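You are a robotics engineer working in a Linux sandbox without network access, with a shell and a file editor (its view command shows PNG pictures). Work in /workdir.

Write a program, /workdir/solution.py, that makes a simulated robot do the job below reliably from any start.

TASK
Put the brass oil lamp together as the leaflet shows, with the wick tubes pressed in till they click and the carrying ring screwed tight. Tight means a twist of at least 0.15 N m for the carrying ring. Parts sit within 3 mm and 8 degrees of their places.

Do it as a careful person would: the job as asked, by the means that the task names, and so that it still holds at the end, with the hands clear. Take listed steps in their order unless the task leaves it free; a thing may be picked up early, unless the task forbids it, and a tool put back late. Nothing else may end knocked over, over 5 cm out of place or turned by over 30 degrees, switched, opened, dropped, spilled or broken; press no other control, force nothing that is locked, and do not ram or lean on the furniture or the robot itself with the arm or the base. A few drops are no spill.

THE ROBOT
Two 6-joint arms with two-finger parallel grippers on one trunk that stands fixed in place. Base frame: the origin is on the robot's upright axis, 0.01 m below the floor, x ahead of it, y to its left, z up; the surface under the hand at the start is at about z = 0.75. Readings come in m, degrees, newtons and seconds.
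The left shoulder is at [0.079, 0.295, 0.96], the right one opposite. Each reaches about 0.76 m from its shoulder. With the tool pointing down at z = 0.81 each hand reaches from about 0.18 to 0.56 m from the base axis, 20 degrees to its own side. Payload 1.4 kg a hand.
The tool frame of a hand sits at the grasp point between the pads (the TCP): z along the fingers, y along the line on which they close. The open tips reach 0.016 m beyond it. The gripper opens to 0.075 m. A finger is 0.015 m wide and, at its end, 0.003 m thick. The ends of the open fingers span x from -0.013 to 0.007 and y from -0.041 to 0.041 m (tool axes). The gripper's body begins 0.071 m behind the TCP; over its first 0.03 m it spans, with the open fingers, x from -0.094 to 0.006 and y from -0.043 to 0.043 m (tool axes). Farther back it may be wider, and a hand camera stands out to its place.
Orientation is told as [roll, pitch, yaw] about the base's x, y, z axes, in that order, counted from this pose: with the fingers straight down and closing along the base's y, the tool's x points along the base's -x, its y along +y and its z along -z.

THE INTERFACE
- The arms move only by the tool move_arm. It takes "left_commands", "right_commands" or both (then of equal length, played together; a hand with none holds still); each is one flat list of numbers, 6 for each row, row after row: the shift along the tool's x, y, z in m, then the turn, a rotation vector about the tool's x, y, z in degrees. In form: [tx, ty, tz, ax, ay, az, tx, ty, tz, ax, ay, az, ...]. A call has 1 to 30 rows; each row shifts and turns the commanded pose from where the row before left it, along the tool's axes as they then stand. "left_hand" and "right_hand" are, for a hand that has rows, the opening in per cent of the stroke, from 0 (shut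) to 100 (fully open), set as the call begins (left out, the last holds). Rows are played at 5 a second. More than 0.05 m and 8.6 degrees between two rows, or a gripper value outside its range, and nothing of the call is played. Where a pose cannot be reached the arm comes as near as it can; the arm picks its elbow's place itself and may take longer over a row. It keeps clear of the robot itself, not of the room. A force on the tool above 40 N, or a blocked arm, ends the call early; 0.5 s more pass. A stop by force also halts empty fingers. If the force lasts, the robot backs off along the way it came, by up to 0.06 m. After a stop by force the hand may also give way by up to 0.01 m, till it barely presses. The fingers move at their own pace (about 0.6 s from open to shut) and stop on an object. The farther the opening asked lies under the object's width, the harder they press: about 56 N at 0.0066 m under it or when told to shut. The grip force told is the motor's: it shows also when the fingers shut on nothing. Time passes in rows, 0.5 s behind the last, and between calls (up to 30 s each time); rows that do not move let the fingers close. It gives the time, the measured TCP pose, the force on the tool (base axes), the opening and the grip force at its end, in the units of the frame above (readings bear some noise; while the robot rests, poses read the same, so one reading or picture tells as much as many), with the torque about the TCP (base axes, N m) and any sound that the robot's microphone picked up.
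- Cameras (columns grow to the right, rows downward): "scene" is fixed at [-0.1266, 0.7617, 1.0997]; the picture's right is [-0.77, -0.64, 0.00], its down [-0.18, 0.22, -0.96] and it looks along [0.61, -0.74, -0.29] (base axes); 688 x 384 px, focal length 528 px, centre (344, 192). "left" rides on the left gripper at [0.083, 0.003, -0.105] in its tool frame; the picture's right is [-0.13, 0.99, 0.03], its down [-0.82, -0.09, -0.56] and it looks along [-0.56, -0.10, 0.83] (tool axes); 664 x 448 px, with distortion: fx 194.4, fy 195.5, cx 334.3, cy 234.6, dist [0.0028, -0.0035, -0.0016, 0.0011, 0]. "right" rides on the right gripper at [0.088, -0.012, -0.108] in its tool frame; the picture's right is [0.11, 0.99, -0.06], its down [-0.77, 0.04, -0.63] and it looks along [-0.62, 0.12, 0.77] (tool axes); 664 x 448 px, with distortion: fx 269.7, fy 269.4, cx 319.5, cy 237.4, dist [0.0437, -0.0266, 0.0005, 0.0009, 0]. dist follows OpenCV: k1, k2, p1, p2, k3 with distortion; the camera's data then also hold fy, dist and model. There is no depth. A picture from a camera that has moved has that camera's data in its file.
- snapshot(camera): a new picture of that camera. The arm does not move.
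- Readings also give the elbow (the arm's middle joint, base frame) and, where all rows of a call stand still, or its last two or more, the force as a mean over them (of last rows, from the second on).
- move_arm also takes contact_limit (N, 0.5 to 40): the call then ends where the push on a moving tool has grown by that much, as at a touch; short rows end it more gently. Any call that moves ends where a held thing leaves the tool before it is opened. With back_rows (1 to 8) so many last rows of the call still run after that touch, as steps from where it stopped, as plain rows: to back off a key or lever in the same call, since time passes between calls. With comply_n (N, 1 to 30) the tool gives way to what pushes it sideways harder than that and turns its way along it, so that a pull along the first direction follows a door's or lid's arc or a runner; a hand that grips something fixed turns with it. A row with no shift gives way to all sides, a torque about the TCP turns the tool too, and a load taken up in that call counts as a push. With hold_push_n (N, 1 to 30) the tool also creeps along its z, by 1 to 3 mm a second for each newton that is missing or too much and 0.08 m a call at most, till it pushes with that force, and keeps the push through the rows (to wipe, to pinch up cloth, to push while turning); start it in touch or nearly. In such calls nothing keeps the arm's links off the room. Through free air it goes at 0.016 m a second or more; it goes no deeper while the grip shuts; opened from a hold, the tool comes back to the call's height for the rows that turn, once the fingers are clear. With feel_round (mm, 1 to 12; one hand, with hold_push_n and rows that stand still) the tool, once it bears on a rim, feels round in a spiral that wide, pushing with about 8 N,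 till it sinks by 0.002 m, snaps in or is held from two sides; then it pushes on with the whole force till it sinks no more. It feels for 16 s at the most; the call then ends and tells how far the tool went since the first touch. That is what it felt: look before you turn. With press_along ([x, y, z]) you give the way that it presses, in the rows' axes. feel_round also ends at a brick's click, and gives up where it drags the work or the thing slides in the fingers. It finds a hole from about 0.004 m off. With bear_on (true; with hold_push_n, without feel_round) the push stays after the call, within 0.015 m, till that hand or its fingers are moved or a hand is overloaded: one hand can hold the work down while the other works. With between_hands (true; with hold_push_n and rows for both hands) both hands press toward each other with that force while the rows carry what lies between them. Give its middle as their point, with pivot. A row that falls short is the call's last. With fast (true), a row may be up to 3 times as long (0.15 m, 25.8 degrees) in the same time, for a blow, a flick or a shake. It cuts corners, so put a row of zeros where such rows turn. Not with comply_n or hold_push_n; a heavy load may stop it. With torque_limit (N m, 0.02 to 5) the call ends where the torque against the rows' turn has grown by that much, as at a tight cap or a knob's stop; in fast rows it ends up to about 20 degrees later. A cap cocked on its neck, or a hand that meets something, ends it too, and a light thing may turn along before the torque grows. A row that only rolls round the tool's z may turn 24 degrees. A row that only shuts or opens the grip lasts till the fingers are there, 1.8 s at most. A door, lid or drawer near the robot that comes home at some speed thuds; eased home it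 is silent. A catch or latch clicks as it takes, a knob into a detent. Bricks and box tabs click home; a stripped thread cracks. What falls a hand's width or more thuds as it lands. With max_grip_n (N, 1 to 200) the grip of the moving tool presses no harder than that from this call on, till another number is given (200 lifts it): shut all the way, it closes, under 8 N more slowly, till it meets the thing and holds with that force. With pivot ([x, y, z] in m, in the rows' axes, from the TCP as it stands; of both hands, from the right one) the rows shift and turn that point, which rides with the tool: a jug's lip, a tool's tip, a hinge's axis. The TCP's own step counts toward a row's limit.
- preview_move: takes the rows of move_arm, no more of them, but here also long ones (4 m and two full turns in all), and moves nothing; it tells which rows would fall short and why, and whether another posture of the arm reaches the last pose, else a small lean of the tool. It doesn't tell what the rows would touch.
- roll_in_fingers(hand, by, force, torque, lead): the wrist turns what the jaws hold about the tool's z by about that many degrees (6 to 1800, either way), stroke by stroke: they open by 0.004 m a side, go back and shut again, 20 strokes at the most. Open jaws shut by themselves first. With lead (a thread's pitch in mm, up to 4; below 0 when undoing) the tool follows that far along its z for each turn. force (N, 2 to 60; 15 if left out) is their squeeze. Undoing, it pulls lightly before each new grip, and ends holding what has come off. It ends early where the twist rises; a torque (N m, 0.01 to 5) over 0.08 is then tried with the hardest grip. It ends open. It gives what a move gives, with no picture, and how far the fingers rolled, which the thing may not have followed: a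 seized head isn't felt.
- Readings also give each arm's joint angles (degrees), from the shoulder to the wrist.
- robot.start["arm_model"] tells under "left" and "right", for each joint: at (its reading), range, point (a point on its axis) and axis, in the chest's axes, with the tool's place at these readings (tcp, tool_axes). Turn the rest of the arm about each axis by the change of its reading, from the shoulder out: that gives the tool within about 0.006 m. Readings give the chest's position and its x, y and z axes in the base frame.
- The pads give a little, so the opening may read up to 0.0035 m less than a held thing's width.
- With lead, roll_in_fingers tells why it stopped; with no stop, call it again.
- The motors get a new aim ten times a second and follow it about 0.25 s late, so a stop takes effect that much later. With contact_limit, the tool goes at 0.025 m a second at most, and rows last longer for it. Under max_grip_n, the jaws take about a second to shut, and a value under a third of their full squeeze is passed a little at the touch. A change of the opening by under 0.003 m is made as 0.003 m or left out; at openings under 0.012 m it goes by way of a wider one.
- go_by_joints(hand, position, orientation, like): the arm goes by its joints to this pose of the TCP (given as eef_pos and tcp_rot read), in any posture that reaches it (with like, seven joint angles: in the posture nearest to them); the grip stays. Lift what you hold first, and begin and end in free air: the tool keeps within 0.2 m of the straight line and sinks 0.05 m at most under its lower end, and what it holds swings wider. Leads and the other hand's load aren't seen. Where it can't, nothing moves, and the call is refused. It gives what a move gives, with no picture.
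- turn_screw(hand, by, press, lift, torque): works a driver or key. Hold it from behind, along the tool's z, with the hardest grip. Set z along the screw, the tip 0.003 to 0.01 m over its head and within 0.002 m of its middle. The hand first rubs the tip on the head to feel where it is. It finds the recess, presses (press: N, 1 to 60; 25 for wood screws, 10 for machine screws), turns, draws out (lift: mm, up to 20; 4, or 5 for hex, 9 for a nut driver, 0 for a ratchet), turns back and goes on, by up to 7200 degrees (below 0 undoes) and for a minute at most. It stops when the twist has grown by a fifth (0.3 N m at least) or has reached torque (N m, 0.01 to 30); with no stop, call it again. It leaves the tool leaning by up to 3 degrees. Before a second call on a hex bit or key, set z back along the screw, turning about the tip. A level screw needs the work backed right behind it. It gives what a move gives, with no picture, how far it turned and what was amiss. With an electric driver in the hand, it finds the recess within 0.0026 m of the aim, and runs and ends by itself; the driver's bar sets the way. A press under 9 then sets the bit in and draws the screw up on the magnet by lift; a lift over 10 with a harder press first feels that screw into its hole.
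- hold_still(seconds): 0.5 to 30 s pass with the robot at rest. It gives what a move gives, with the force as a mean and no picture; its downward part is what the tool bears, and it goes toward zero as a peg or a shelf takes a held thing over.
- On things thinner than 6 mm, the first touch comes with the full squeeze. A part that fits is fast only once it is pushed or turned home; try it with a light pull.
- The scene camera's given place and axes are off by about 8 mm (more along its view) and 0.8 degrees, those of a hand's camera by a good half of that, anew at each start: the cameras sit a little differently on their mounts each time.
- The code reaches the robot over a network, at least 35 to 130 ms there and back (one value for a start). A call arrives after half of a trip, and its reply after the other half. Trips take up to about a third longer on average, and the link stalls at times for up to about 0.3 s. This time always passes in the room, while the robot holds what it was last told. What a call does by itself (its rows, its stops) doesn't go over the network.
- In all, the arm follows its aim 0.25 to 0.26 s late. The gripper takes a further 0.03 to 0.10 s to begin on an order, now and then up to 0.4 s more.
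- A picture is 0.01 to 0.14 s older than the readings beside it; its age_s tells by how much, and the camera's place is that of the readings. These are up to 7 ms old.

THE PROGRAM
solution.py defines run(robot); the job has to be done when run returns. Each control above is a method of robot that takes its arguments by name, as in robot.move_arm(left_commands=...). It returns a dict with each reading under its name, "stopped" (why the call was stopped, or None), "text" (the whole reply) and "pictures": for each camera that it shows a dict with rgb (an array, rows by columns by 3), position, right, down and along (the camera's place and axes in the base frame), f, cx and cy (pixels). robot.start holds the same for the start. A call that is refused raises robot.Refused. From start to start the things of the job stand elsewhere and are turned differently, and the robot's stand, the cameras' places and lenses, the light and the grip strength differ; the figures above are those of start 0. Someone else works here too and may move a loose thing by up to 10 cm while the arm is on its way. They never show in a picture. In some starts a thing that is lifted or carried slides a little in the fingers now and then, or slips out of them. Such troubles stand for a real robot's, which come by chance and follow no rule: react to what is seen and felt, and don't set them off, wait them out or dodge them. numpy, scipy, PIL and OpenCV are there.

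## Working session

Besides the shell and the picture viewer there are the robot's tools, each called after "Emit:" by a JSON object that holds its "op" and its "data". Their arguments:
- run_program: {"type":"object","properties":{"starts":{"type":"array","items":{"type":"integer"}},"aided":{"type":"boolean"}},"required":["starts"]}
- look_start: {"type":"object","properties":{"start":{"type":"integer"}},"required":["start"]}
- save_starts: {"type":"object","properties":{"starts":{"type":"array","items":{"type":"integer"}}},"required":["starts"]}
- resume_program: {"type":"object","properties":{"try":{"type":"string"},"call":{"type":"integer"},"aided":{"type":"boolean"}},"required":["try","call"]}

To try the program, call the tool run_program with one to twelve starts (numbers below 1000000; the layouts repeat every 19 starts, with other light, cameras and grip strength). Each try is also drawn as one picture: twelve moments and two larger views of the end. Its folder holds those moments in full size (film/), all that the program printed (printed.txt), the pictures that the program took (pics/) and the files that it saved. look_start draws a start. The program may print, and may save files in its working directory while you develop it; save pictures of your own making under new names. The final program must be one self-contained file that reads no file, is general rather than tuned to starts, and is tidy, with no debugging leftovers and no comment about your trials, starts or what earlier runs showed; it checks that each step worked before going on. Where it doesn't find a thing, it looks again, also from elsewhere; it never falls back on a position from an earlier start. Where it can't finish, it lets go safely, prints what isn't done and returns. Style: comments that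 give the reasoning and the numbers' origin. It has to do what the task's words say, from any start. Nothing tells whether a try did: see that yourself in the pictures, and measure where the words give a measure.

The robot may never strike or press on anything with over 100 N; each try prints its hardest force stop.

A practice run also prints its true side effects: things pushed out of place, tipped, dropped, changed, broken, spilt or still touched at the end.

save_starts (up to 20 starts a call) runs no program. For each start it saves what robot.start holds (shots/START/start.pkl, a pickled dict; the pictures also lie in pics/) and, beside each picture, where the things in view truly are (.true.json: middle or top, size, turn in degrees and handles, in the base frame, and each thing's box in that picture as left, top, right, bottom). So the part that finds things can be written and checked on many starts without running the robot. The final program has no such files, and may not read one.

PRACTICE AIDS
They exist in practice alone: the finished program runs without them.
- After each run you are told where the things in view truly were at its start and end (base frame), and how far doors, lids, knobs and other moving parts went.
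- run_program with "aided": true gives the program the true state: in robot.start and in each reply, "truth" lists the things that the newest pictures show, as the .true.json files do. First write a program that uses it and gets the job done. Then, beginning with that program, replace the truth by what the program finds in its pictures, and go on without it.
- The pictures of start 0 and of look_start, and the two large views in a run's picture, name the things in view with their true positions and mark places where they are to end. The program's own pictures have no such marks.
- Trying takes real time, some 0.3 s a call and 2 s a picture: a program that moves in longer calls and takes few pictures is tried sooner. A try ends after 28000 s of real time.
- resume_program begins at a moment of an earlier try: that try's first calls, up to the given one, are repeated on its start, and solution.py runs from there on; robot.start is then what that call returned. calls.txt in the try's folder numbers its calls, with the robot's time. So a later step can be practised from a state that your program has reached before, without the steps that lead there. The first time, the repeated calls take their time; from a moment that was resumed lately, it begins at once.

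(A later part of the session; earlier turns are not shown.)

```bash
cd /workdir && cat src/27_parts.py src/30_view.py src/40_arm.py src/45_space.py
```

```text
# ------------------------------------------------------------------- parts
# Shapes in mm, measured in close-up pictures. Each stands on z = 0 as it does in the lamp.

def bore(radius, top):
    """A hole's mouth, as a plug that stands just proud so that its rim counts as an edge."""
    return lathed(radius, top - 2, radius, top + 0.03)


def piped(*stations):
    """Lumps of a bent bar in the x-z plane, from triples of x, z and radius."""
    ball = unit(np.delete(grid(*[(-1, 0, 1)] * 3), 13, 0)) * 1.04
    ends = [MM * (r * ball + (x, 0, z)) for x, z, r in np.reshape(stations, (-1, 3))]
    return [np.vstack(pair) for pair in zip(ends, ends[1:])]


def repeated(lumps, count):
    return [apply(spin(Z, angle), lump) for angle in compass(count) for lump in lumps]


ROD_TOP, SPOUT, SPOUT_TOP, ARM_END, ARM_END_TOP = 204.8, 61.5, 31.2, 94.2, 17.3
SHIELD_PLATE = [(x * side, y, z) for x, z in ((9, 17), (22.5, 30), (24.7, 35), (24.7, 55.5), (23, 58), (0.7, 71))
                for side in (-1, 1) for y in (-1.1, 1.1)]
LUMPS = {
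    "foot": [lathed(68.5, 0, 69, 4, 60, 7.5), lathed(59.5, 6.6, 57.6, 12.8, 48.6, 15.2, 16.8, 21),
             lathed(16.7, 21, 14.9, 27.2), lathed(3.8, 26, 3.8, 186, 3.5, 202, 2.8, ROD_TOP)],
    "baluster": [lathed(13.8, 0, 13.7, 2.5, 9.2, 5.2), lathed(9, 5.2, 16.2, 12.4, 17.1, 15.7, 16.3, 23.3, 9, 35.3),
                 lathed(8.8, 32, 9.3, 38.6), lathed(9.2, 38.5, 12.8, 41.4, 12.8, 45), bore(4.1, 45)],
    "dish": [lathed(20.8, 0, 37, 4.4, 44.4, 7.7, 49, 13.7), lathed(10.8, 3, 10.8, 19.5), bore(4, 19.5)],
    "ball": [lathed(9.8, 0, 9.8, 21.5), lathed(9.8, 2, 14.3, 6.9, 14.3, 15.4, 10.5, 19.5), bore(4, 21.5)],
    "font": [lathed(16, 0, 24.9, 7.4, 28.1, 15.2, 28, 26.5, 21.9, 33), lathed(21.7, 31, 21.7, 37.1), bore(4, 37.1)]
    + repeated(piped(26, 12.7, 6.3, 45, 10.2, 5.4, 59, 16.2, 5)
               + [lump + SPOUT * MM * X for lump in (lathed(6, 12.2, 9, 18.2, 9, SPOUT_TOP), bore(4.8, SPOUT_TOP))], 4),
    "lid": [lathed(23.3, 0, 23.5, 2.4, 15.1, 7.6), lathed(16, 7, 14.3, 9.7, 8.8, 11.9),
            lathed(8.8, 10, 8.8, 21.5), bore(4, 21.5)],
    "tube": [lathed(3.8, 0, 4.75, 1.6, 4.75, 11), lathed(8.15, 9.5, 8.15, 19.4), lathed(3.8, 18, 3.8, 28.2),
             lathed(2.9, 27, 2.8, 32.2)],
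    "cap": [lathed(7.75, 0, 7.75, 13.9, 2.2, 23), lathed(2.2, 22.8, 3.3, 25.2, 2.5, 26.6, 0.7, 27.6)],
    "arm": [lathed(9.8, 24.3, 9.8, 42.1), bore(4, 42.1)]
    + repeated(piped(9, 30.3, 2.7, 37, 31.8, 2.7, 58, 20.8, 2.7, 72, 10.3, 2.7, 78, 8.8, 2.7, 88, 8.8, 2.7)
               + [block((ARM_END - w, ARM_END + w), (-w, w), zs) for w, zs in
                  ((7, (0, ARM_END_TOP)), (3.8, (15, ARM_END_TOP + 0.03)))], 2),
    "shield": [np.array(SHIELD_PLATE) * MM, block((-9, 9), (-5.4, 5.4), (13, 17)),
               block((-3.4, 3.4), (-3.4, 3.4), (0, 14))],
    "ring": [lathed(9.6, 0, 9.7, 15, 4.8, 21.3)]
    + piped([(15.5 * np.sin(a), 34.9 - 15.5 * np.cos(a), 3.2) for a in np.linspace(0, 2 * np.pi, 17)]),
}


@functools.cache
def shape_of(kind, scale):
    return Solid([lump * scale for lump in LUMPS[kind]])


class Thing:
    """One part of the lamp and where it is believed to be."""

    def __init__(self, kind, T, scale):
        self.kind, self.T, self.scale = kind, T, scale

    @property
    def shape(self):
        return shape_of(self.kind, self.scale)

    @property
    def middle(self):
        return apply(self.T, self.shape.middle)

    def at(self, x, y, z):
        """Where a point of its shape (mm) is."""
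        return apply(self.T, np.array([x, y, z]) * MM * self.scale)
# ---------------------------------------------------------------- pictures

def picture_pose(picture):
    u, _, v = np.linalg.svd(np.array([picture[k] for k in ("right", "down", "along")], float).T)
    return pose(picture["position"], u @ v)


def sample(image, pixels):
    """The image's values at any array of pixel positions."""
    flat = np.float32(np.clip(pixels, -9, 2000)).reshape(-1, 2)
    padded = np.resize(flat, (len(flat) // 1024 + 1, 1024, 2))
    values = cv2.remap(image, padded, None, cv2.INTER_LINEAR, borderMode=cv2.BORDER_REPLICATE)
    return np.float32(values.reshape(-1, *image.shape[2:])[:len(flat)]).reshape(pixels.shape[:-1] + image.shape[2:])


class View:
    """One picture and the true pose T of its camera (x right, y down, z along)."""

    def __init__(self, picture, arm=None, q=None, slack=None, opening=STROKE):
        self.rgb = np.ascontiguousarray(picture["rgb"], np.uint8)
        self.focal = np.array([picture["f"], picture.get("fy", picture["f"])], float)
        self.centre = np.array([picture["cx"], picture["cy"]]) - 0.5   # told from the pixels' corner
        self.dist = np.array(picture.get("dist", np.zeros(5)), float)
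        self.size = np.array(self.rgb.shape[1::-1])
        self.arm, self.q, self.slack, self.opening = arm, q, slack, opening
        self.T = arm.camera_model(q, slack)[0] if arm else picture_pose(picture)
        self.bearings = self.descriptors = self.blur = None

    @property
    def place(self):
        return self.T[:3, 3]

    @property
    def tool(self):
        return self.T @ inv(self.arm.camera_mount())

    @property
    def hands(self):
        return hand_solids(self.tool, self.opening)

    def classify(self):
        """Tells brass and bare table (0 to 255) by their hues against the table's own, which
        takes out the camera's cast. Brass, even where it mirrors the table, lacks blue; wood
        does too, but only by 0.55 of what it has in red."""
        smooth = cv2.GaussianBlur(self.rgb, (0, 0), 0.6)
        r, g, b = cv2.split(np.log((smooth + np.float32(4)) / np.float32(self.arm.table_colour + 4)))
        red, yellow = r - g, g - b
        brass = np.clip((yellow - 0.55 * np.maximum(red, 0) - 0.08) / 0.12, 0, 1)
        bare = np.clip(np.minimum(np.minimum(0.15 - red, 0.14 - np.abs(yellow)), 0.12 - 0.2 * g) / 0.06, 0, 1)
        # A white gleam is brass too if brass surrounds it.
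        count, gleams = cv2.connectedComponents(np.uint8((g > 0.6) & (brass < 0.9)))
        around = cv2.dilate(np.uint16(gleams), np.ones((3, 3), np.uint8))[gleams == 0]
        share = np.bincount(around, brass[gleams == 0], count) / (np.bincount(around, minlength=count) + 1)
        brass[(share > 0.45)[gleams] & (gleams > 0)] = 1
        self.colour, self.bare = np.dstack([smooth, np.uint8(255 * brass)]), np.uint8(255 * bare)

    def panned(self, pixels):
        view = copy.copy(self)
        view.centre = self.centre + pixels
        return view

    def pixels(self, local):
        """Pixels of points in the camera's axes. What is behind it lands far outside."""
        n = local[..., :2] / np.maximum(local[..., 2:], 1e-4)
        k1, k2, p1, p2, _ = self.dist
        inner = n / np.maximum(1, norm(n, axis=-1, keepdims=True) / self.corner())
        x, y = inner[..., 0], inner[..., 1]
        r2 = x * x + y * y
        skew = np.stack([2 * p1 * x * y + p2 * (r2 + 2 * x * x), p1 * (r2 + 2 * y * y) + 2 * p2 * x * y], -1)
        return (n * (1 + k1 * r2 + k2 * r2 * r2)[..., None] + skew) * self.focal + self.centre

    def corner(self):
        """The distortion's formula holds out to the picture's corners only."""
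        return 0.55 * np.hypot(*self.size) / self.focal[0]

    def project(self, points):
        return self.pixels((np.asarray(points, float) - self.place) @ self.T[:3, :3])

    def inside(self, pixels, margin=2):
        return np.all((pixels >= margin) & (pixels <= self.size - 1 - margin), -1)

    def local_rays(self, pixels):
        local = np.ones(np.shape(pixels)[:-1] + (3,))
        local[..., :2] = (pixels - self.centre) / self.focal
        for _ in range(8):
            local[..., :2] += (pixels - self.pixels(local)) / self.focal
        return unit(local)

    def rays(self, pixels):
        return self.local_rays(pixels) @ self.T[:3, :3].T

    def at_height(self, pixels, z):
        rays = self.rays(pixels)
        return self.place + rays * (z - self.place[2]) / np.minimum(rays[..., 2:], -1e-3)

    def shadow(self, solids, grow=0):
        """Which pixels these solids, each with its pose, cover."""
        mask = np.zeros(self.rgb.shape[:2], np.uint8)
        for solid, T in solids:
            for lump in solid.lumps:
                local = apply(inv(self.T) @ T, lump)
                if local[:, 2].min() > 0.005:
                    cv2.fillConvexPoly(mask, cv2.convexHull(np.int32(16 * self.pixels(local))), 1, shift=4)
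        return cv2.dilate(mask, np.ones((2 * grow + 1,) * 2, np.uint8)) > 0

    def own_hand(self, grow):
        return self.shadow(self.hands, grow)

    def find_features(self):
        sift = cv2.SIFT_create(900, contrastThreshold=0.015, enable_precise_upscale=True)
        points, found = sift.detectAndCompute(self.rgb, np.uint8(~self.own_hand(8)))
        found = np.zeros((0, 128), np.float32) if found is None else found
        self.descriptors = np.sqrt(found / np.maximum(found.sum(1, keepdims=True), 1))
        self.bearings = self.local_rays(np.reshape([p.pt for p in points], (-1, 2)))
        # A feature is placed to a quarter of a pixel plus a twentieth of its size.
        self.blur = np.array([0.25 + 0.05 * p.size for p in points]) / self.focal[0]
# ------------------------------------------------------------------ motion

class Arm(Kinematics):
    """One arm and its hand. Poses are true ones, joint angles are as read.

    A joint is a soft spring with dry friction: it slides only while its aim leads it by
    more than its lag, and sticks otherwise. So joints that are to move get that lead,
    and the others are aimed at where they stand, which leaves them still."""

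    STIFFNESS = np.array([80, 80, 80, 10, 10, 10.0])                 # N m / rad
    LAG = np.array([.0075, .005, 0, .011, .0135, .0133])             # rad, unloaded
    LAG_BY_LOAD = np.array([0, .00235, .00325, .006, .010, 0])       # rad / N m
    SAG_BY_LOAD = np.array([0, -.0007, 0, 0, -.014, 0])              # rad / N m
    # Steps finer than a stick-slip jump are made by taps of one row. A tap moves a joint
    # by TAP_GAIN of what it has beyond the lag and TAP_FLOOR.
    TAP_FLOOR = np.array([.010, .016, .012, .011, .007, .006])
    TAP_GAIN = np.array([.4, .75, 1.0, .42, .4, .4])

    def __init__(self, name, rig):
        super().__init__(name, rig.robot.start)
        self.rig = rig
        self.slack = np.zeros(6)
        self.tap_floor = np.array([self.TAP_FLOOR] * 2)
        self.aim = self.held = None
        self.read(rig.robot.start)

    def read(self, reply):
        self.q = self.read_joints(reply)
        self.opening = reply[self.name + "_opening"]
        self.force = np.array(reply[self.name + "_ft_force"])

    @property
    def tool(self):
        return self.true_pose(self.q, self.slack)

    def friction(self, q):
        """The middle of each joint's sticking band (as a lead of the aim), and its half width."""
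        torque, load = self.gravity(q), np.zeros(6)
        if self.held:
            middle = apply(self.held.in_hand, self.held.shape.middle)
            load = -9.81 * self.held.shape.mass * self.jacobian(q, middle)[2]
        return self.SAG_BY_LOAD * torque - load / self.STIFFNESS, self.LAG + self.LAG_BY_LOAD * np.abs(torque + load)

    def anchor(self):
        """Rows add up and their roundings with them; this sets the aim anew, to where the arm is."""
        aim = self.forward(self.q + self.friction(self.q)[0])
        angles = Rotation.from_matrix(aim[:3, :3] @ DOWN).as_euler("xyz", degrees=True)
        self.rig.call("go_by_joints", hand=self.name, position=aim[:3, 3].tolist(), orientation=angles.tolist())
        self.aim = aim

    def play(self, aims, opening=None, **options):
        """Aims the joints at these angles, one row each."""
        if self.aim is None:
            self.anchor()
        rows = []
        for q in aims:
            start, end = self.aim, self.forward(np.clip(q, self.low + 0.005, self.high - 0.005))
            step = step_between(start, end)
            count = int(max(norm(step[:3]) / 0.049, norm(step[3:]) / rad(8.5))) + 1
            for k in range(count):
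                row = inv(self.aim) @ nudged(start, step * (k + 1) / count)
                rows.append(np.r_[row[:3, 3].round(4), deg(rotvec(row[:3, :3])).round(2)])
                self.aim = self.aim @ pose(rows[-1][:3], rot(rad(rows[-1][3:])))
        if opening is not None:
            options[self.name + "_hand"] = float(np.clip(100 * opening / STROKE, 0, 100))
        for part in np.array_split(rows, -(-len(rows) // 30)):
            reply = self.rig.call("move_arm", **{self.name + "_commands": part.ravel().tolist()}, **options)
            if reply["stopped"] or "out of reach" in reply["text"]:
                self.aim = None
                raise Failed(f"the {self.name} arm was stopped: {reply['stopped'] or 'out of reach'}")
        return reply

    def follow(self, path, rest=1, **options):
        """Takes the joints along a path, one row for each of its points."""
        path = np.vstack([self.q, path])
        moves = np.ptp(path, axis=0) > 0.003   # less than that is under the least jump
        way, aims = np.zeros(6), []
        for before, q in zip(path, path[1:]):
            way = np.where(np.abs(q - before) > 1e-5, np.sign(q - before), way) * moves
            self.slack = np.clip(self.slack + (q - before) * moves / self.errors[3], -1, 1)
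            middle, lag = self.friction(q)
            aims.append(np.where(moves, q, self.q) + middle + way * lag)
        return self.play(aims + aims[-1:] * rest, **options)

    def sweep(self, start, goal):
        """The path that is straight in the joints, in rows of 0.045 m and 8 degrees at most."""
        marks = [self.forward(start + (goal - start) * t) for t in np.linspace(0, 1, 5)]
        steps = np.array([step_between(a, b) for a, b in zip(marks, marks[1:])])
        count = int(4 * max(norm(steps[:, :3], axis=1).max() / 0.045, norm(steps[:, 3:], axis=1).max() / rad(8))) + 1
        shares = np.cumsum(np.r_[0.5, np.ones(count - 1), 0.5, 0.2])
        return start + np.outer(shares / shares[-1], goal - start)

    def line(self, goal, pace=0.012):
        """The joints' path for a straight move at about pace (m a row); None if out of reach."""
        start = self.true_pose(self.q)
        step = step_between(start, goal)
        count = int(max(norm(step[:3]), 0.2 * norm(step[3:])) / pace) + 2
        path = self.joints_for(nudged(start, np.outer(1 - np.linspace(1, 0, count + 1)[1:] ** 1.4, step)))
        return path if self.leeway(path).min() > rad(1) else None

    def glide(self, goal, pace=0.012, **options):
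        path = self.line(goal, pace)
        if path is None:
            raise Failed(f"a straight move is out of the {self.name} arm's reach")
        return self.follow(path, **options)

    def tap(self, steps):
        """Moves joints by a few thousandths of a radian, and learns how hard to tap them."""
        before, way = self.q, np.sign(steps)
        middle, lag = self.friction(before)
        at = (np.int32(way > 0), np.arange(6))
        wide = np.abs(steps) > 0.014
        rest = before + middle + wide * (steps + way * lag)
        extra = np.abs(steps) / self.TAP_GAIN
        self.play([before + middle, np.where(wide, rest, rest + way * (lag + self.tap_floor[at] + extra)), rest])
        moved = (self.q - before) * way
        lesson = np.where(moved < 4e-4, np.minimum(extra, 0.004), 0.35 * (extra - moved / self.TAP_GAIN))
        self.tap_floor[at] = np.clip(self.tap_floor[at] + lesson * np.abs(way) * ~wide,
                                     self.TAP_FLOOR - 0.02, self.TAP_FLOOR + 0.03)
        self.slack = np.clip(self.slack + way * np.maximum(moved, 0) / self.errors[3], -1, 1)

    def trim(self, point, goal, across, along=0.0015, tries=10):
        """Brings a point of the tool to a goal, within a level and an upright tolerance.

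        The wrist's joints have the shortest levers and do the level part, the shoulder
        the upright one. Tells whether it got there."""
        self.tap_floor += 0.5 * (self.TAP_FLOOR - self.tap_floor)   # the lessons hold nearby only
        for attempt in range(tries + 1):
            miss = goal - apply(self.tool, point)
            if norm(miss[:2]) <= across and abs(miss[2]) <= along:
                return True
            J = self.jacobian(self.q + self.errors[0], point)[:3]
            steps = np.zeros(6)
            steps[3:5] = np.linalg.solve(J[:2, 3:5].T @ J[:2, 3:5] + 0.02 ** 2 * np.eye(2), J[:2, 3:5].T @ miss[:2])
            if abs(miss[2] - J[2] @ steps) > 0.8 * along:
                steps[[1, 3, 4]] = np.linalg.solve(J[:, [1, 3, 4]], miss)
            steps[np.abs(steps) * norm(J, axis=0) < 0.5 * min(across, along)] = 0
            if attempt == tries or not steps.any():
                return False
            self.tap(steps * min(1, 0.06 / np.abs(steps).max()))


class Rig:
    """The robot: both arms, their cameras and the microphone."""

    def __init__(self, robot):
        self.robot = robot
        self.arms = [Arm(name, self) for name in ("left", "right")]
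        self.landmarks = None
        self.heard = ""

    def call(self, control, **arguments):
        reply = getattr(self.robot, control)(**arguments)
        for arm in self.arms:
            arm.read(reply)
        return reply

    def other(self, arm):
        return self.arms[arm is self.arms[0]]

    def look(self, arm):
        picture = self.robot.snapshot(camera=arm.name)["pictures"][arm.name]
        view = View(picture, arm, arm.q, arm.slack, arm.opening)
        if self.landmarks:
            self.landmarks.locate(view)
        return view
# ---------------------------------------------------------------- planning

class Space:
    """The room that one arm has, with its present load, among points and over the table."""

    ROOMY = 0.025   # kept in travel: a moving arm cuts corners by up to 15 mm

    def __init__(self, arm, points, floor, load=None):
        self.arm, self.floor = arm, floor
        self.tree = cKDTree(points, balanced_tree=False)
        self.load = np.zeros((0, 4)) if load is None else np.c_[load, np.full(len(load), MM)]
        other = arm.rig.other(arm)
        centres, radii = other.balls(other.q, hand_balls(other.opening))
        shell = unit(np.delete(grid(*[(-1, 0, 1)] * 3), 13, 0))
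        self.other = cKDTree((centres[:, None] + radii[:, None, None] * shell).reshape(-1, 3))

    def distance(self, points, limit):
        return np.minimum(self.tree.query(points, distance_upper_bound=limit)[0],
                          self.other.query(points, distance_upper_bound=limit + 0.01)[0] - 0.01)

    def clearance(self, q, opening=None, enough=ROOMY, floor=True):
        """The least gap at each of these postures; gaps over enough are not told apart."""
        hand = np.vstack([hand_balls(self.arm.opening if opening is None else opening), self.load])
        centres, radii = self.arm.balls(q, hand)
        gaps = np.empty(centres.shape[:-1])
        for kind in (radii < 0.008, radii >= 0.008):
            gaps[..., kind] = self.distance(centres[..., kind, :], radii[kind].max() + enough)
        gaps = np.minimum(gaps, centres[..., 2] - self.floor)
        return np.minimum((gaps - radii).min(-1), enough)

    def passable(self, start, goal, opening):
        """Whether a sweep is free. Where an end is tight, the gap has to grow away from it."""
        count = 2 * len(self.arm.sweep(start, goal)) + 1
        shares = (1 - np.cos(np.linspace(0, np.pi, count))) / 2
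        path = start + np.outer(shares, goal - start)
        if self.clearance(path[count // 6::count // 3], opening, 0.002).min() <= 0:
            return False
        gaps, way = self.clearance(path, opening), 0.015 * (count - 5) * shares
        wanted = np.minimum(gaps[0] + 0.12 * way, gaps[-1] + 0.12 * way[::-1])
        return np.all(gaps >= np.minimum(0.8 * self.ROOMY, wanted - 0.2 * np.abs(wanted)))

    def route(self, goal, opening=None):
        """The postures through which to sweep to a goal, by way of raised ones; None if blocked."""
        start = self.arm.q
        lifts = [(0, -a, b, a - b - c, 0, 0) for a, b, c in
                 ((.12, 0, 0), (.25, -.05, 0), (.3, .3, 0), (.4, -.2, .3), (.7, .3, .1), (.7, -.1, .5), (0, -.4, .3))]
        nodes = np.array([start + share * (goal - start) + lift for share in (0, 0.5, 1) for lift in lifts])
        nodes = np.clip(nodes, np.maximum(self.arm.low + 0.03, [-9, -0.6, -9, -9, -9, -9]), self.arm.high - 0.03)
        nodes = np.vstack([start, goal, nodes[self.clearance(nodes, opening) >= 0.8 * self.ROOMY], PARK])
        lengths = norm((nodes[:, None] - nodes) * JOINT_COST, axis=2) + 0.05
        free = set()
        for _ in range(60):
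            total, before = sparse.csgraph.dijkstra(lengths, indices=0, return_predecessors=True)
            if np.isinf(total[1]):
                break
            chain = [1]
            while chain[0]:
                chain.insert(0, before[chain[0]])
            for a, b in zip(chain, chain[1:]):
                if (a, b) not in free and not self.passable(nodes[a], nodes[b], opening):
                    lengths[a, b] = np.inf
                    break
                free.add((a, b))
            else:
                return nodes[chain]
        return None

    def travel(self, goal, opening=None):
        """Goes to a posture, setting the fingers on the way. Tells whether there was a way."""
        stops = self.route(goal, max(self.arm.opening, opening or 0))
        if stops is not None:
            self.arm.anchor()
            self.arm.follow(np.vstack([self.arm.sweep(a, b) for a, b in zip(stops, stops[1:])]), 2, opening=opening)
        return stops is not None
```

```bash
cd /workdir && cat src/50_fitting.py src/53_table.py src/55_search.py
```

```text
# ---------------------------------------------------------------- fitting
# A thing's pose is the one at which its shape's edges fall on edges in the pictures.

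class Outline:
    """The edges of a thing that a view should show, and the picture's edges near them."""

    STEP = 0.5   # pixels between the samples across an edge
    TONES = np.array([[1 / 3, 1 / 3, 1 / 3], [1, 0, -1], [1, -1, 0]])   # hue counts more than gleam

    def __init__(self, view, thing, solids, reach):
        shape, T = thing.shape, thing.T
        eye = apply(inv(T), view.place)
        distance = norm(eye - shape.middle)
        points, along, outward, rim = shape.edges(eye, max(2 * distance / view.focal[0], shape.radius / 40))
        probes = points + 0.1 * MM * outward
        hit = shape.first_hit(eye, probes)
        seen = (hit > 1 - 0.5 * MM / distance) & view.inside(view.project(apply(T, points)), 4)
        for solid, U in solids + view.hands:
            if U is not T and seen.any():
                local = inv(U) @ T
                seen[seen] = solid.first_hit(apply(local, eye), apply(local, probes[seen])) > 1 - 1.5 * MM / distance
        self.view, self.points, self.outer = view, apply(T, points[seen]), (np.isinf(hit) & rim)[seen]
        self.pixels = view.project(self.points)
        slope = np.stack([view.project(self.points + 1e-5 * axis) - self.pixels for axis in np.eye(3)], -1) / 1e-5
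        tangent = np.einsum("nia,na->ni", slope, along[seen] @ T[:3, :3].T)
        self.normal = unit(tangent[:, ::-1] * (1, -1))
        across = cross(along[seen], points[seen] - eye)
        across *= np.sign((across * outward[seen]).sum(1))[:, None]
        self.by_shift = np.einsum("ni,nia->na", self.normal, slope)
        flip = np.where((self.by_shift * (across @ T[:3, :3].T)).sum(1) < 0, -1, 1)[:, None]
        self.normal, self.by_shift = self.normal * flip, self.by_shift * flip
        self.find_edges(reach)

    def find_edges(self, reach):
        """Each peak of the change in colour is a candidate: the likelier, the stronger it is
        and, on the outer outline, the more it looks like the end of brass."""
        steps = np.arange(-np.ceil(reach) - 3, np.ceil(reach) + 3.1, self.STEP)
        spots = self.pixels[:, None] + self.normal[:, None] * steps[:, None]
        aside = self.normal[:, None, ::-1] * (0.7, -0.7)
        colour = (sample(self.view.colour, spots + aside) + sample(self.view.colour, spots - aside)) / 2
        tones, brass = colour[..., :3] @ self.TONES.T, colour[..., 3] / 255
        change = norm(tones[:, 4:-2] - tones[:, 2:-4], axis=2)
        before, here, after = change[:, :-2], change[:, 1:-1], change[:, 2:]
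        peak = (here > before) & (here >= after)
        drop = np.clip(brass[:, :-8] - brass[:, 8:], 0, 1)
        merit = peak * here ** 2 / (here ** 2 + 9 ** 2) * np.where(self.outer[:, None], 0.25 + 0.75 * drop, 0.3)
        offsets = steps[4:-4] + self.STEP * peak * (before - after) / (2 * (before + after - 2 * here) - 1e-9)
        best = np.argsort(-merit, 1)[:, :6]
        self.offsets, self.merit = np.take_along_axis(offsets, best, 1), np.take_along_axis(merit, best, 1)
        # Shapes are true to about 0.3 mm.
        width = np.hypot(0.7, 0.3 * MM * norm(self.by_shift, axis=1, keepdims=True))
        self.support = (self.merit * np.exp(-0.5 * (self.offsets / width) ** 2)).max(1)[self.outer]


def freedom(shift=0.0, lift=0.0, tilt=0.0, yaw=0.0, size=0.0):
    """Columns by which a thing may typically be off: three shifts, three turns, and its size."""
    return np.diag([shift, shift, lift, tilt, tilt, yaw, size])


def fit(views, groups, others=(), start=0.004):
    """Moves groups of things to where the views show them.

    A group is a list of things that move as one, and its freedom. start is how far off edges
    may be at first.
    Each view may itself be a little off, which cancels between things that it shows together.
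    Returns for each group its outlines, and the covariance of its middle's step."""
    solids = lambda: [(t.shape, t.T) for t in dict.fromkeys([*others, *(t for things, _ in groups for t in things)])]
    first = np.cumsum([2 * len(views)] + [play.shape[1] for _, play in groups])
    state, middles = np.zeros(first[-1]), [things[0].middle for things, _ in groups]
    ranges = np.array([norm(view.place - middles[0]) for view in views])
    zoom = np.array([view.focal[0] for view in views]) / ranges
    wobble = zoom * np.hypot(0.5 * MM, 0.002 * ranges)
    for share in (1, 0.5, 0.2, 0):
        outlines, rows = [[] for _ in groups], []
        for (g, (things, play)), (v, view) in itertools.product(enumerate(groups), enumerate(views)):
            slack = 0.6 * max(1, start * zoom[v] / 0.6) ** share
            view = view.panned(state[2 * v:2 * v + 2] * wobble[v])
            for thing in things:
                outline = Outline(view, thing, solids(), 2 * slack)
                A = np.zeros((len(outline.points), len(state)))
                A[:, 2 * v:2 * v + 2] = outline.normal * wobble[v]
                lever, pull = outline.points - middles[g], outline.by_shift
                A[:, first[g]:first[g + 1]] = np.c_[pull, cross(lever, pull), (lever * pull).sum(1)] @ play
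                outlines[g].append(outline)
                rows.append((A, outline.offsets, outline.merit, np.full((len(A), 1), slack)))
        A, offsets, merit, slack = (np.vstack(column) for column in zip(*rows))
        change = np.zeros(len(state))
        for tighter in (1, 0.85, 0.7, 0.6, 0.5, 0.5):
            width = np.maximum(0.6, slack * tighter)
            miss = offsets - (A @ change)[:, None]
            weight = merit * np.exp(-0.5 * (miss / width) ** 2)
            # Neighbouring samples share their faults, so each counts for a quarter.
            weight /= (0.15 + weight.sum(1, keepdims=True)) * 4 * width ** 2
            hessian = A.T * weight.sum(1) @ A + np.eye(len(state))
            change += np.linalg.solve(hessian, A.T @ (weight * miss).sum(1) - state - change)
        state += change
        for g, (things, play) in enumerate(groups):
            step = play @ change[first[g]:first[g + 1]]
            for thing in things:
                T = turned(thing.T, step[3:6], middles[g])
                thing.T = shifted(T, step[:3] + step[6] * (T[:3, 3] - middles[g]))
                thing.scale = round(thing.scale + step[6], 3)
            middles[g] = middles[g] + step[:3]
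    doubt = np.linalg.inv(hessian)
    return [(found, play @ doubt[a:b, a:b] @ play.T)
            for found, (_, play), a, b in zip(outlines, groups, first, first[1:])]
# ------------------------------------------------------------------- table

def learn_table_colours(views):
    """Each camera's colour of the table, which fills most of the space before the robot."""
    spots = grid(np.arange(0.36, 0.56, 0.01), np.arange(-0.45, 0.45, 0.01), [0.75])
    for arm in dict.fromkeys(view.arm for view in views):
        colours = []
        for view in (v for v in views if v.arm is arm):
            pixels = view.project(spots)
            pixels = pixels[view.inside(pixels) & (sample(np.uint8(view.own_hand(6)), pixels) == 0)]
            colours.append(sample(view.rgb, pixels))
        arm.table_colour = np.median(np.vstack(colours), 0)
    for view in views:
        view.classify()


class Table:
    """The table top, and how high anything other than the lamp's parts stands on it."""

    CELL = 0.005
    XS, YS = np.arange(0.1, 0.95, CELL), np.arange(-0.85, 0.85, CELL)   # as far as the arms reach
    TALL = 0.1

    def __init__(self, views):
        self.views = views
        self.masks = [np.dstack([v.bare, np.uint8(~v.own_hand(6))]) for v in views]
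        self.spots = grid(self.XS, self.YS)
        # At the top's height the views agree best on where its edges are (things on it add 5 mm).
        heights = np.arange(0.71, 0.781, 0.005)
        votes = [self.votes(np.c_[self.spots[::7], np.full(len(self.spots[::7]), z)]) for z in heights]
        self.z = heights[np.argmin([np.sum(bare * (seen - bare) / (seen + 1)) for bare, seen in votes])] - 0.005
        self.carve([])

    def votes(self, points):
        """How many views show bare table at each point, and how many show the point at all."""
        bare, seen = np.zeros((2, len(points)))
        for view, mask in zip(self.views, self.masks):
            pixels = view.project(points)
            inside = view.inside(pixels)
            value, free = sample(mask, pixels[inside]).T
            bare[inside] += free * value / 255
            seen[inside] += free
        return bare, seen

    def carve(self, parts):
        """A spot is taken up from the table to the height at which the table shows behind it."""
        heights, taken = np.zeros(len(self.spots)), np.arange(len(self.spots))
        for height in np.arange(0.002, self.TALL + 0.004, 0.004):
            bare, seen = self.votes(np.c_[self.spots[taken], np.full(len(taken), self.z + height)])
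            taken = taken[bare < 0.6 + 0.1 * seen]
            heights[taken] = height + 0.002
        heights = heights.reshape(len(self.XS), -1)
        labels, _ = ndimage.label(ndimage.binary_opening(heights == 0, iterations=3))
        bare = np.argwhere(labels == np.argmax(np.bincount(labels[labels > 0])))
        corners = cv2.boxPoints(cv2.minAreaRect(np.float32(bare[:, ::-1])))
        top = cv2.fillConvexPoly(np.zeros(heights.shape, np.uint8), np.int32(corners.round()), 1)
        top = ndimage.binary_erosion(top, iterations=1)
        tall = ndimage.binary_opening(heights >= self.TALL, iterations=3) | ~top
        self.margin = ndimage.distance_transform_edt(~tall) * self.CELL
        # The only tall thing on the table is the leaflet, which leans back by 30 degrees.
        heights[tall] = np.minimum(0.28, 0.02 + 2 * ndimage.distance_transform_edt(tall) * self.CELL)[tall]
        # Beyond the far and side edges there may be walls; between table and robot there is air.
        near = np.vstack([corners, [(self.cell((0, y))[1], 0) for y in (-0.6, 0.6)]])
        room = cv2.fillConvexPoly(np.zeros(heights.shape, np.uint8), cv2.convexHull(np.int32(near)), 1)
        heights[~top] = np.where(ndimage.binary_dilation(room, iterations=2), 0, 0.2)[~top]
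        heights[top & ~tall & ~ndimage.binary_erosion(top, iterations=4)] = 0   # the edge's own blur
        if parts:
            nearest = cKDTree(np.vstack([apply(t.T, t.shape.surface)[:, :2] for t in parts])).query(self.spots)[0]
            own = (nearest.reshape(heights.shape) < 0.009) & ~tall
            heights[own] = 0
        self.heights = heights
        lowest = ndimage.minimum_filter(heights, 3).ravel()
        levels = [np.c_[self.spots, np.full(len(lowest), h)][(lowest < h) & (h < heights.ravel())]
                  for h in np.arange(0.005, 0.28, 0.006)]
        self.points = np.vstack(levels + [np.c_[self.spots, heights.ravel()][heights.ravel() > 0]]) + self.z * Z

    def cell(self, points):
        cells = np.round((np.asarray(points)[..., :2] - (self.XS[0], self.YS[0])) / self.CELL)
        return tuple(np.moveaxis(np.int32(np.clip(cells, 0, (len(self.XS) - 1, len(self.YS) - 1))), -1, 0))

    def holds(self, points):
        return self.margin[self.cell(points)] > 0
# ----------------------------------------------------------------- finding

# Large parts are looked for first, since a small part's shape would fit into their brass too.
PARTS = ["foot", "dish", "font", "arm", "shield", "shield", "baluster", "lid", "ring", "ball"] + ["cap", "tube"] * 4
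PERCHED = ("shield", "ring", "cap", "tube")   # these may be on a holder or in the dish
BRASS_UP_TO = {"foot": 0.027, "tube": 0.027}  # above are the steel rod and the wick
FOLD = {"font": 4, "arm": 2, "ring": 2, "shield": 2}   # the other parts are round
# The tilts from upright (degrees, about its x axis) at which a part can rest.
RESTS = {"baluster": (0, 88, 102, 180), "ball": (0, 90), "tube": (90, 0), "cap": (0, 90), "lid": (0, 135, 180),
         "dish": (0, 172), "font": (0, 180), "arm": (0, 85), "ring": (0, 95), "shield": (0, 94)}


def resting_poses(kind, scale, odd):
    """The ways in which a part can lie, about its middle; only the usual ones unless odd."""
    shape, poses = shape_of(kind, scale), []
    for tilt in RESTS.get(kind, (0,))[:None if odd or kind == "cap" else 1]:
        fold = FOLD.get(kind, np.inf) if tilt % 180 == 0 else 1
        count = max(1, int(np.ceil(2 * np.pi * shape.radius / 0.007 / fold)))
        poses += list(spin(Z, compass(count) / fold) @ spin(X, rad(tilt)) @ pose(-shape.middle))
    return np.array(poses)


class Evidence:
    """For each small cell of a box, whether the views show brass there that no known thing
    accounts for (up to 1), or show that there is none (down to -1)."""

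    CELL = 0.0025

    def __init__(self, views, low, high, allowed):
        self.views, self.low = views, np.asarray(low)
        self.size = 4 * np.int32(np.ceil((high - self.low) / (4 * self.CELL)))
        self.brass = [np.dstack([v.colour[..., 3], np.uint8(~v.own_hand(2))]) for v in views]
        coarse = grid(*[np.arange(0, n, 4) for n in self.size])
        coarse = coarse[allowed(self.place(coarse + 1.5))]
        grown = [np.dstack([cv2.dilate(b[..., 0], np.ones((2 * int(0.007 * self.zoom(v)) + 1,) * 2)), b[..., 1]])
                 for v, b in zip(views, self.brass)]
        coarse = coarse[self.absence(self.place(coarse + 1.5), grown) < 0.3]
        self.cells = np.int32(coarse[:, None] + grid(*[range(4)] * 3)).reshape(-1, 3)
        self.cells = self.cells[self.absence(self.place(self.cells), self.brass) < 0.6]
        self.value = 1 - 2 * self.absence(self.place(self.cells), self.brass) / 0.6

    def place(self, cells):
        return self.low + (cells + 0.5) * self.CELL

    def zoom(self, view):
        nearest = np.clip(view.place, self.low, self.low + self.size * self.CELL)
        return view.focal[0] / max(0.12, norm(view.place - nearest))

    def absence(self, points, images):
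        """The share of the views that show no brass at each point; nearer ones count more."""
        self.pixels = [np.float32(view.project(points)) for view in self.views]
        weights, brass = np.zeros((2, len(self.views), len(points)), np.float32)
        for k, (view, image, pixels) in enumerate(zip(self.views, images, self.pixels)):
            brass[k], free = sample(image, pixels).T
            weights[k] = free * view.inside(pixels) / (0.02 + ((points - view.place) ** 2).sum(1))
        self.shares = weights / (weights.sum(0) + 1e-9) * brass / 255
        return np.where((weights > 0).sum(0) >= 2, 1 - self.shares.sum(0), 1)

    def explain(self, things):
        """Leaves out the brass that these things account for."""
        left = sum(share * (1 - sample(np.uint8(view.shadow([(t.shape, t.T) for t in things], 1)), pixels))
                   for view, pixels, share in zip(self.views, self.pixels, self.shares))
        self.fresh = np.minimum(self.value, 3 * left - 0.3)
        self.field = np.full(self.size, -1, np.float32)
        self.field[tuple(self.cells.T)] = self.fresh

    def candidates(self, kind, scale, odd, floor, near=None):
        """For each way of lying, the place where a part covers most of it: (cover, thing), best first."""
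        shape, found = shape_of(kind, scale), []
        points = shape.core[shape.core[:, 2] < BRASS_UP_TO.get(kind, 1)]
        points = points[np.linspace(0, len(points) - 1, 160).astype(int)]
        key = points[np.argmin(norm(points - points.mean(0), axis=1))]
        seeds = self.cells[self.fresh > 0]
        if near is not None:
            seeds = seeds[norm(self.place(seeds) - near, axis=1) < shape.radius]
        for T in resting_poses(kind, scale, odd):
            offsets = np.int32(np.round((points - key) @ T[:3, :3].T / self.CELL))
            lowest = self.place(seeds)[:, 2] + ((shape.corners - key) @ T[2, :3]).min() - floor
            places = seeds[(lowest > -0.004) & (lowest < (0.03 if odd or kind in PERCHED else 0.004))]
            for step, kept in ((16, 1500), (4, 200), (1, 1)):
                cover = self.cover(places[:, None] + offsets[::step])
                places = places[np.argsort(-cover)[:kept]]
            if len(places):
                found.append((cover.max(), Thing(kind, shifted(T, self.place(places[0]) - apply(T, key)), scale)))
        return sorted(found, key=lambda candidate: -candidate[0])

    def cover(self, cells):
        return self.field.ravel()[np.ravel_multi_index(np.moveaxis(cells, -1, 0), self.size, mode="clip")].mean(-1)


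def best_views(views, point, count):
    """The views that show a point largest."""
    def zoom(view):
        free = all(np.isinf(solid.first_hit(apply(inv(T), view.place), apply(inv(T), [point])))
                   for solid, T in view.hands)
        return free * view.inside(view.project(point), 8) * view.focal[0] / norm(view.place - point)
    return sorted(views, key=zoom)[-count:]


def likeness(outlines):
    """How well outlines lie on edges of brass: about 0.8 if they are right, 0.1 by chance."""
    support = np.concatenate([outline.support for outline in outlines])
    return support.sum() / (len(support) + 5)


def best_fitting(guesses, views, others, play, start=0.003):
    """Fits each guess, and returns the best with its likeness."""
    scores = [likeness(fit(views, [([guess], play)], others, start)[0][0]) for guess in guesses]
    log('    guesses', [(g.kind, round(s, 2)) for g, s in zip(guesses, np.array(scores).tolist())])
    return guesses[np.argmax(scores)], max(scores)


def find_parts(views, evidence, wanted, known, scale, floor, odd=False):
    """Finds as many of the wanted kinds as it can."""
    found, wanted = [], sorted(wanted, key=PARTS.index)
    while wanted:
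        evidence.explain(known + found)
        kinds = sorted({"cap", "tube"} & set(wanted)) if wanted[0] in ("cap", "tube") else wanted[:1]
        guesses = [guess for kind in kinds for guess in evidence.candidates(kind, scale, odd, floor)[:5]]
        if not guesses:
            break
        cover, best = max(guesses, key=lambda guess: guess[0])
        place = best.middle
        log('  cover', wanted[0], round(cover, 2), place)
        if len(kinds) > 1 or odd:
            guesses = [guess for kind in kinds for guess in evidence.candidates(kind, scale, odd, floor, place)[:6]]
        thing, score = best_fitting([g for _, g in guesses], best_views(views, place, 6), known + found,
                                    freedom(0.003, 0.003, 0.01, 0.2, 0.03 * (wanted[0] == "foot")), 0.005)
        if thing.kind == "foot":
            fit(best_views(views, place, 14), [([thing], freedom(0.003, 0.003, 0.01, 0, 0.03))])
            scale = thing.scale
        thing.score = score
        wanted.remove(thing.kind)
        found.append(thing)
    return found
```

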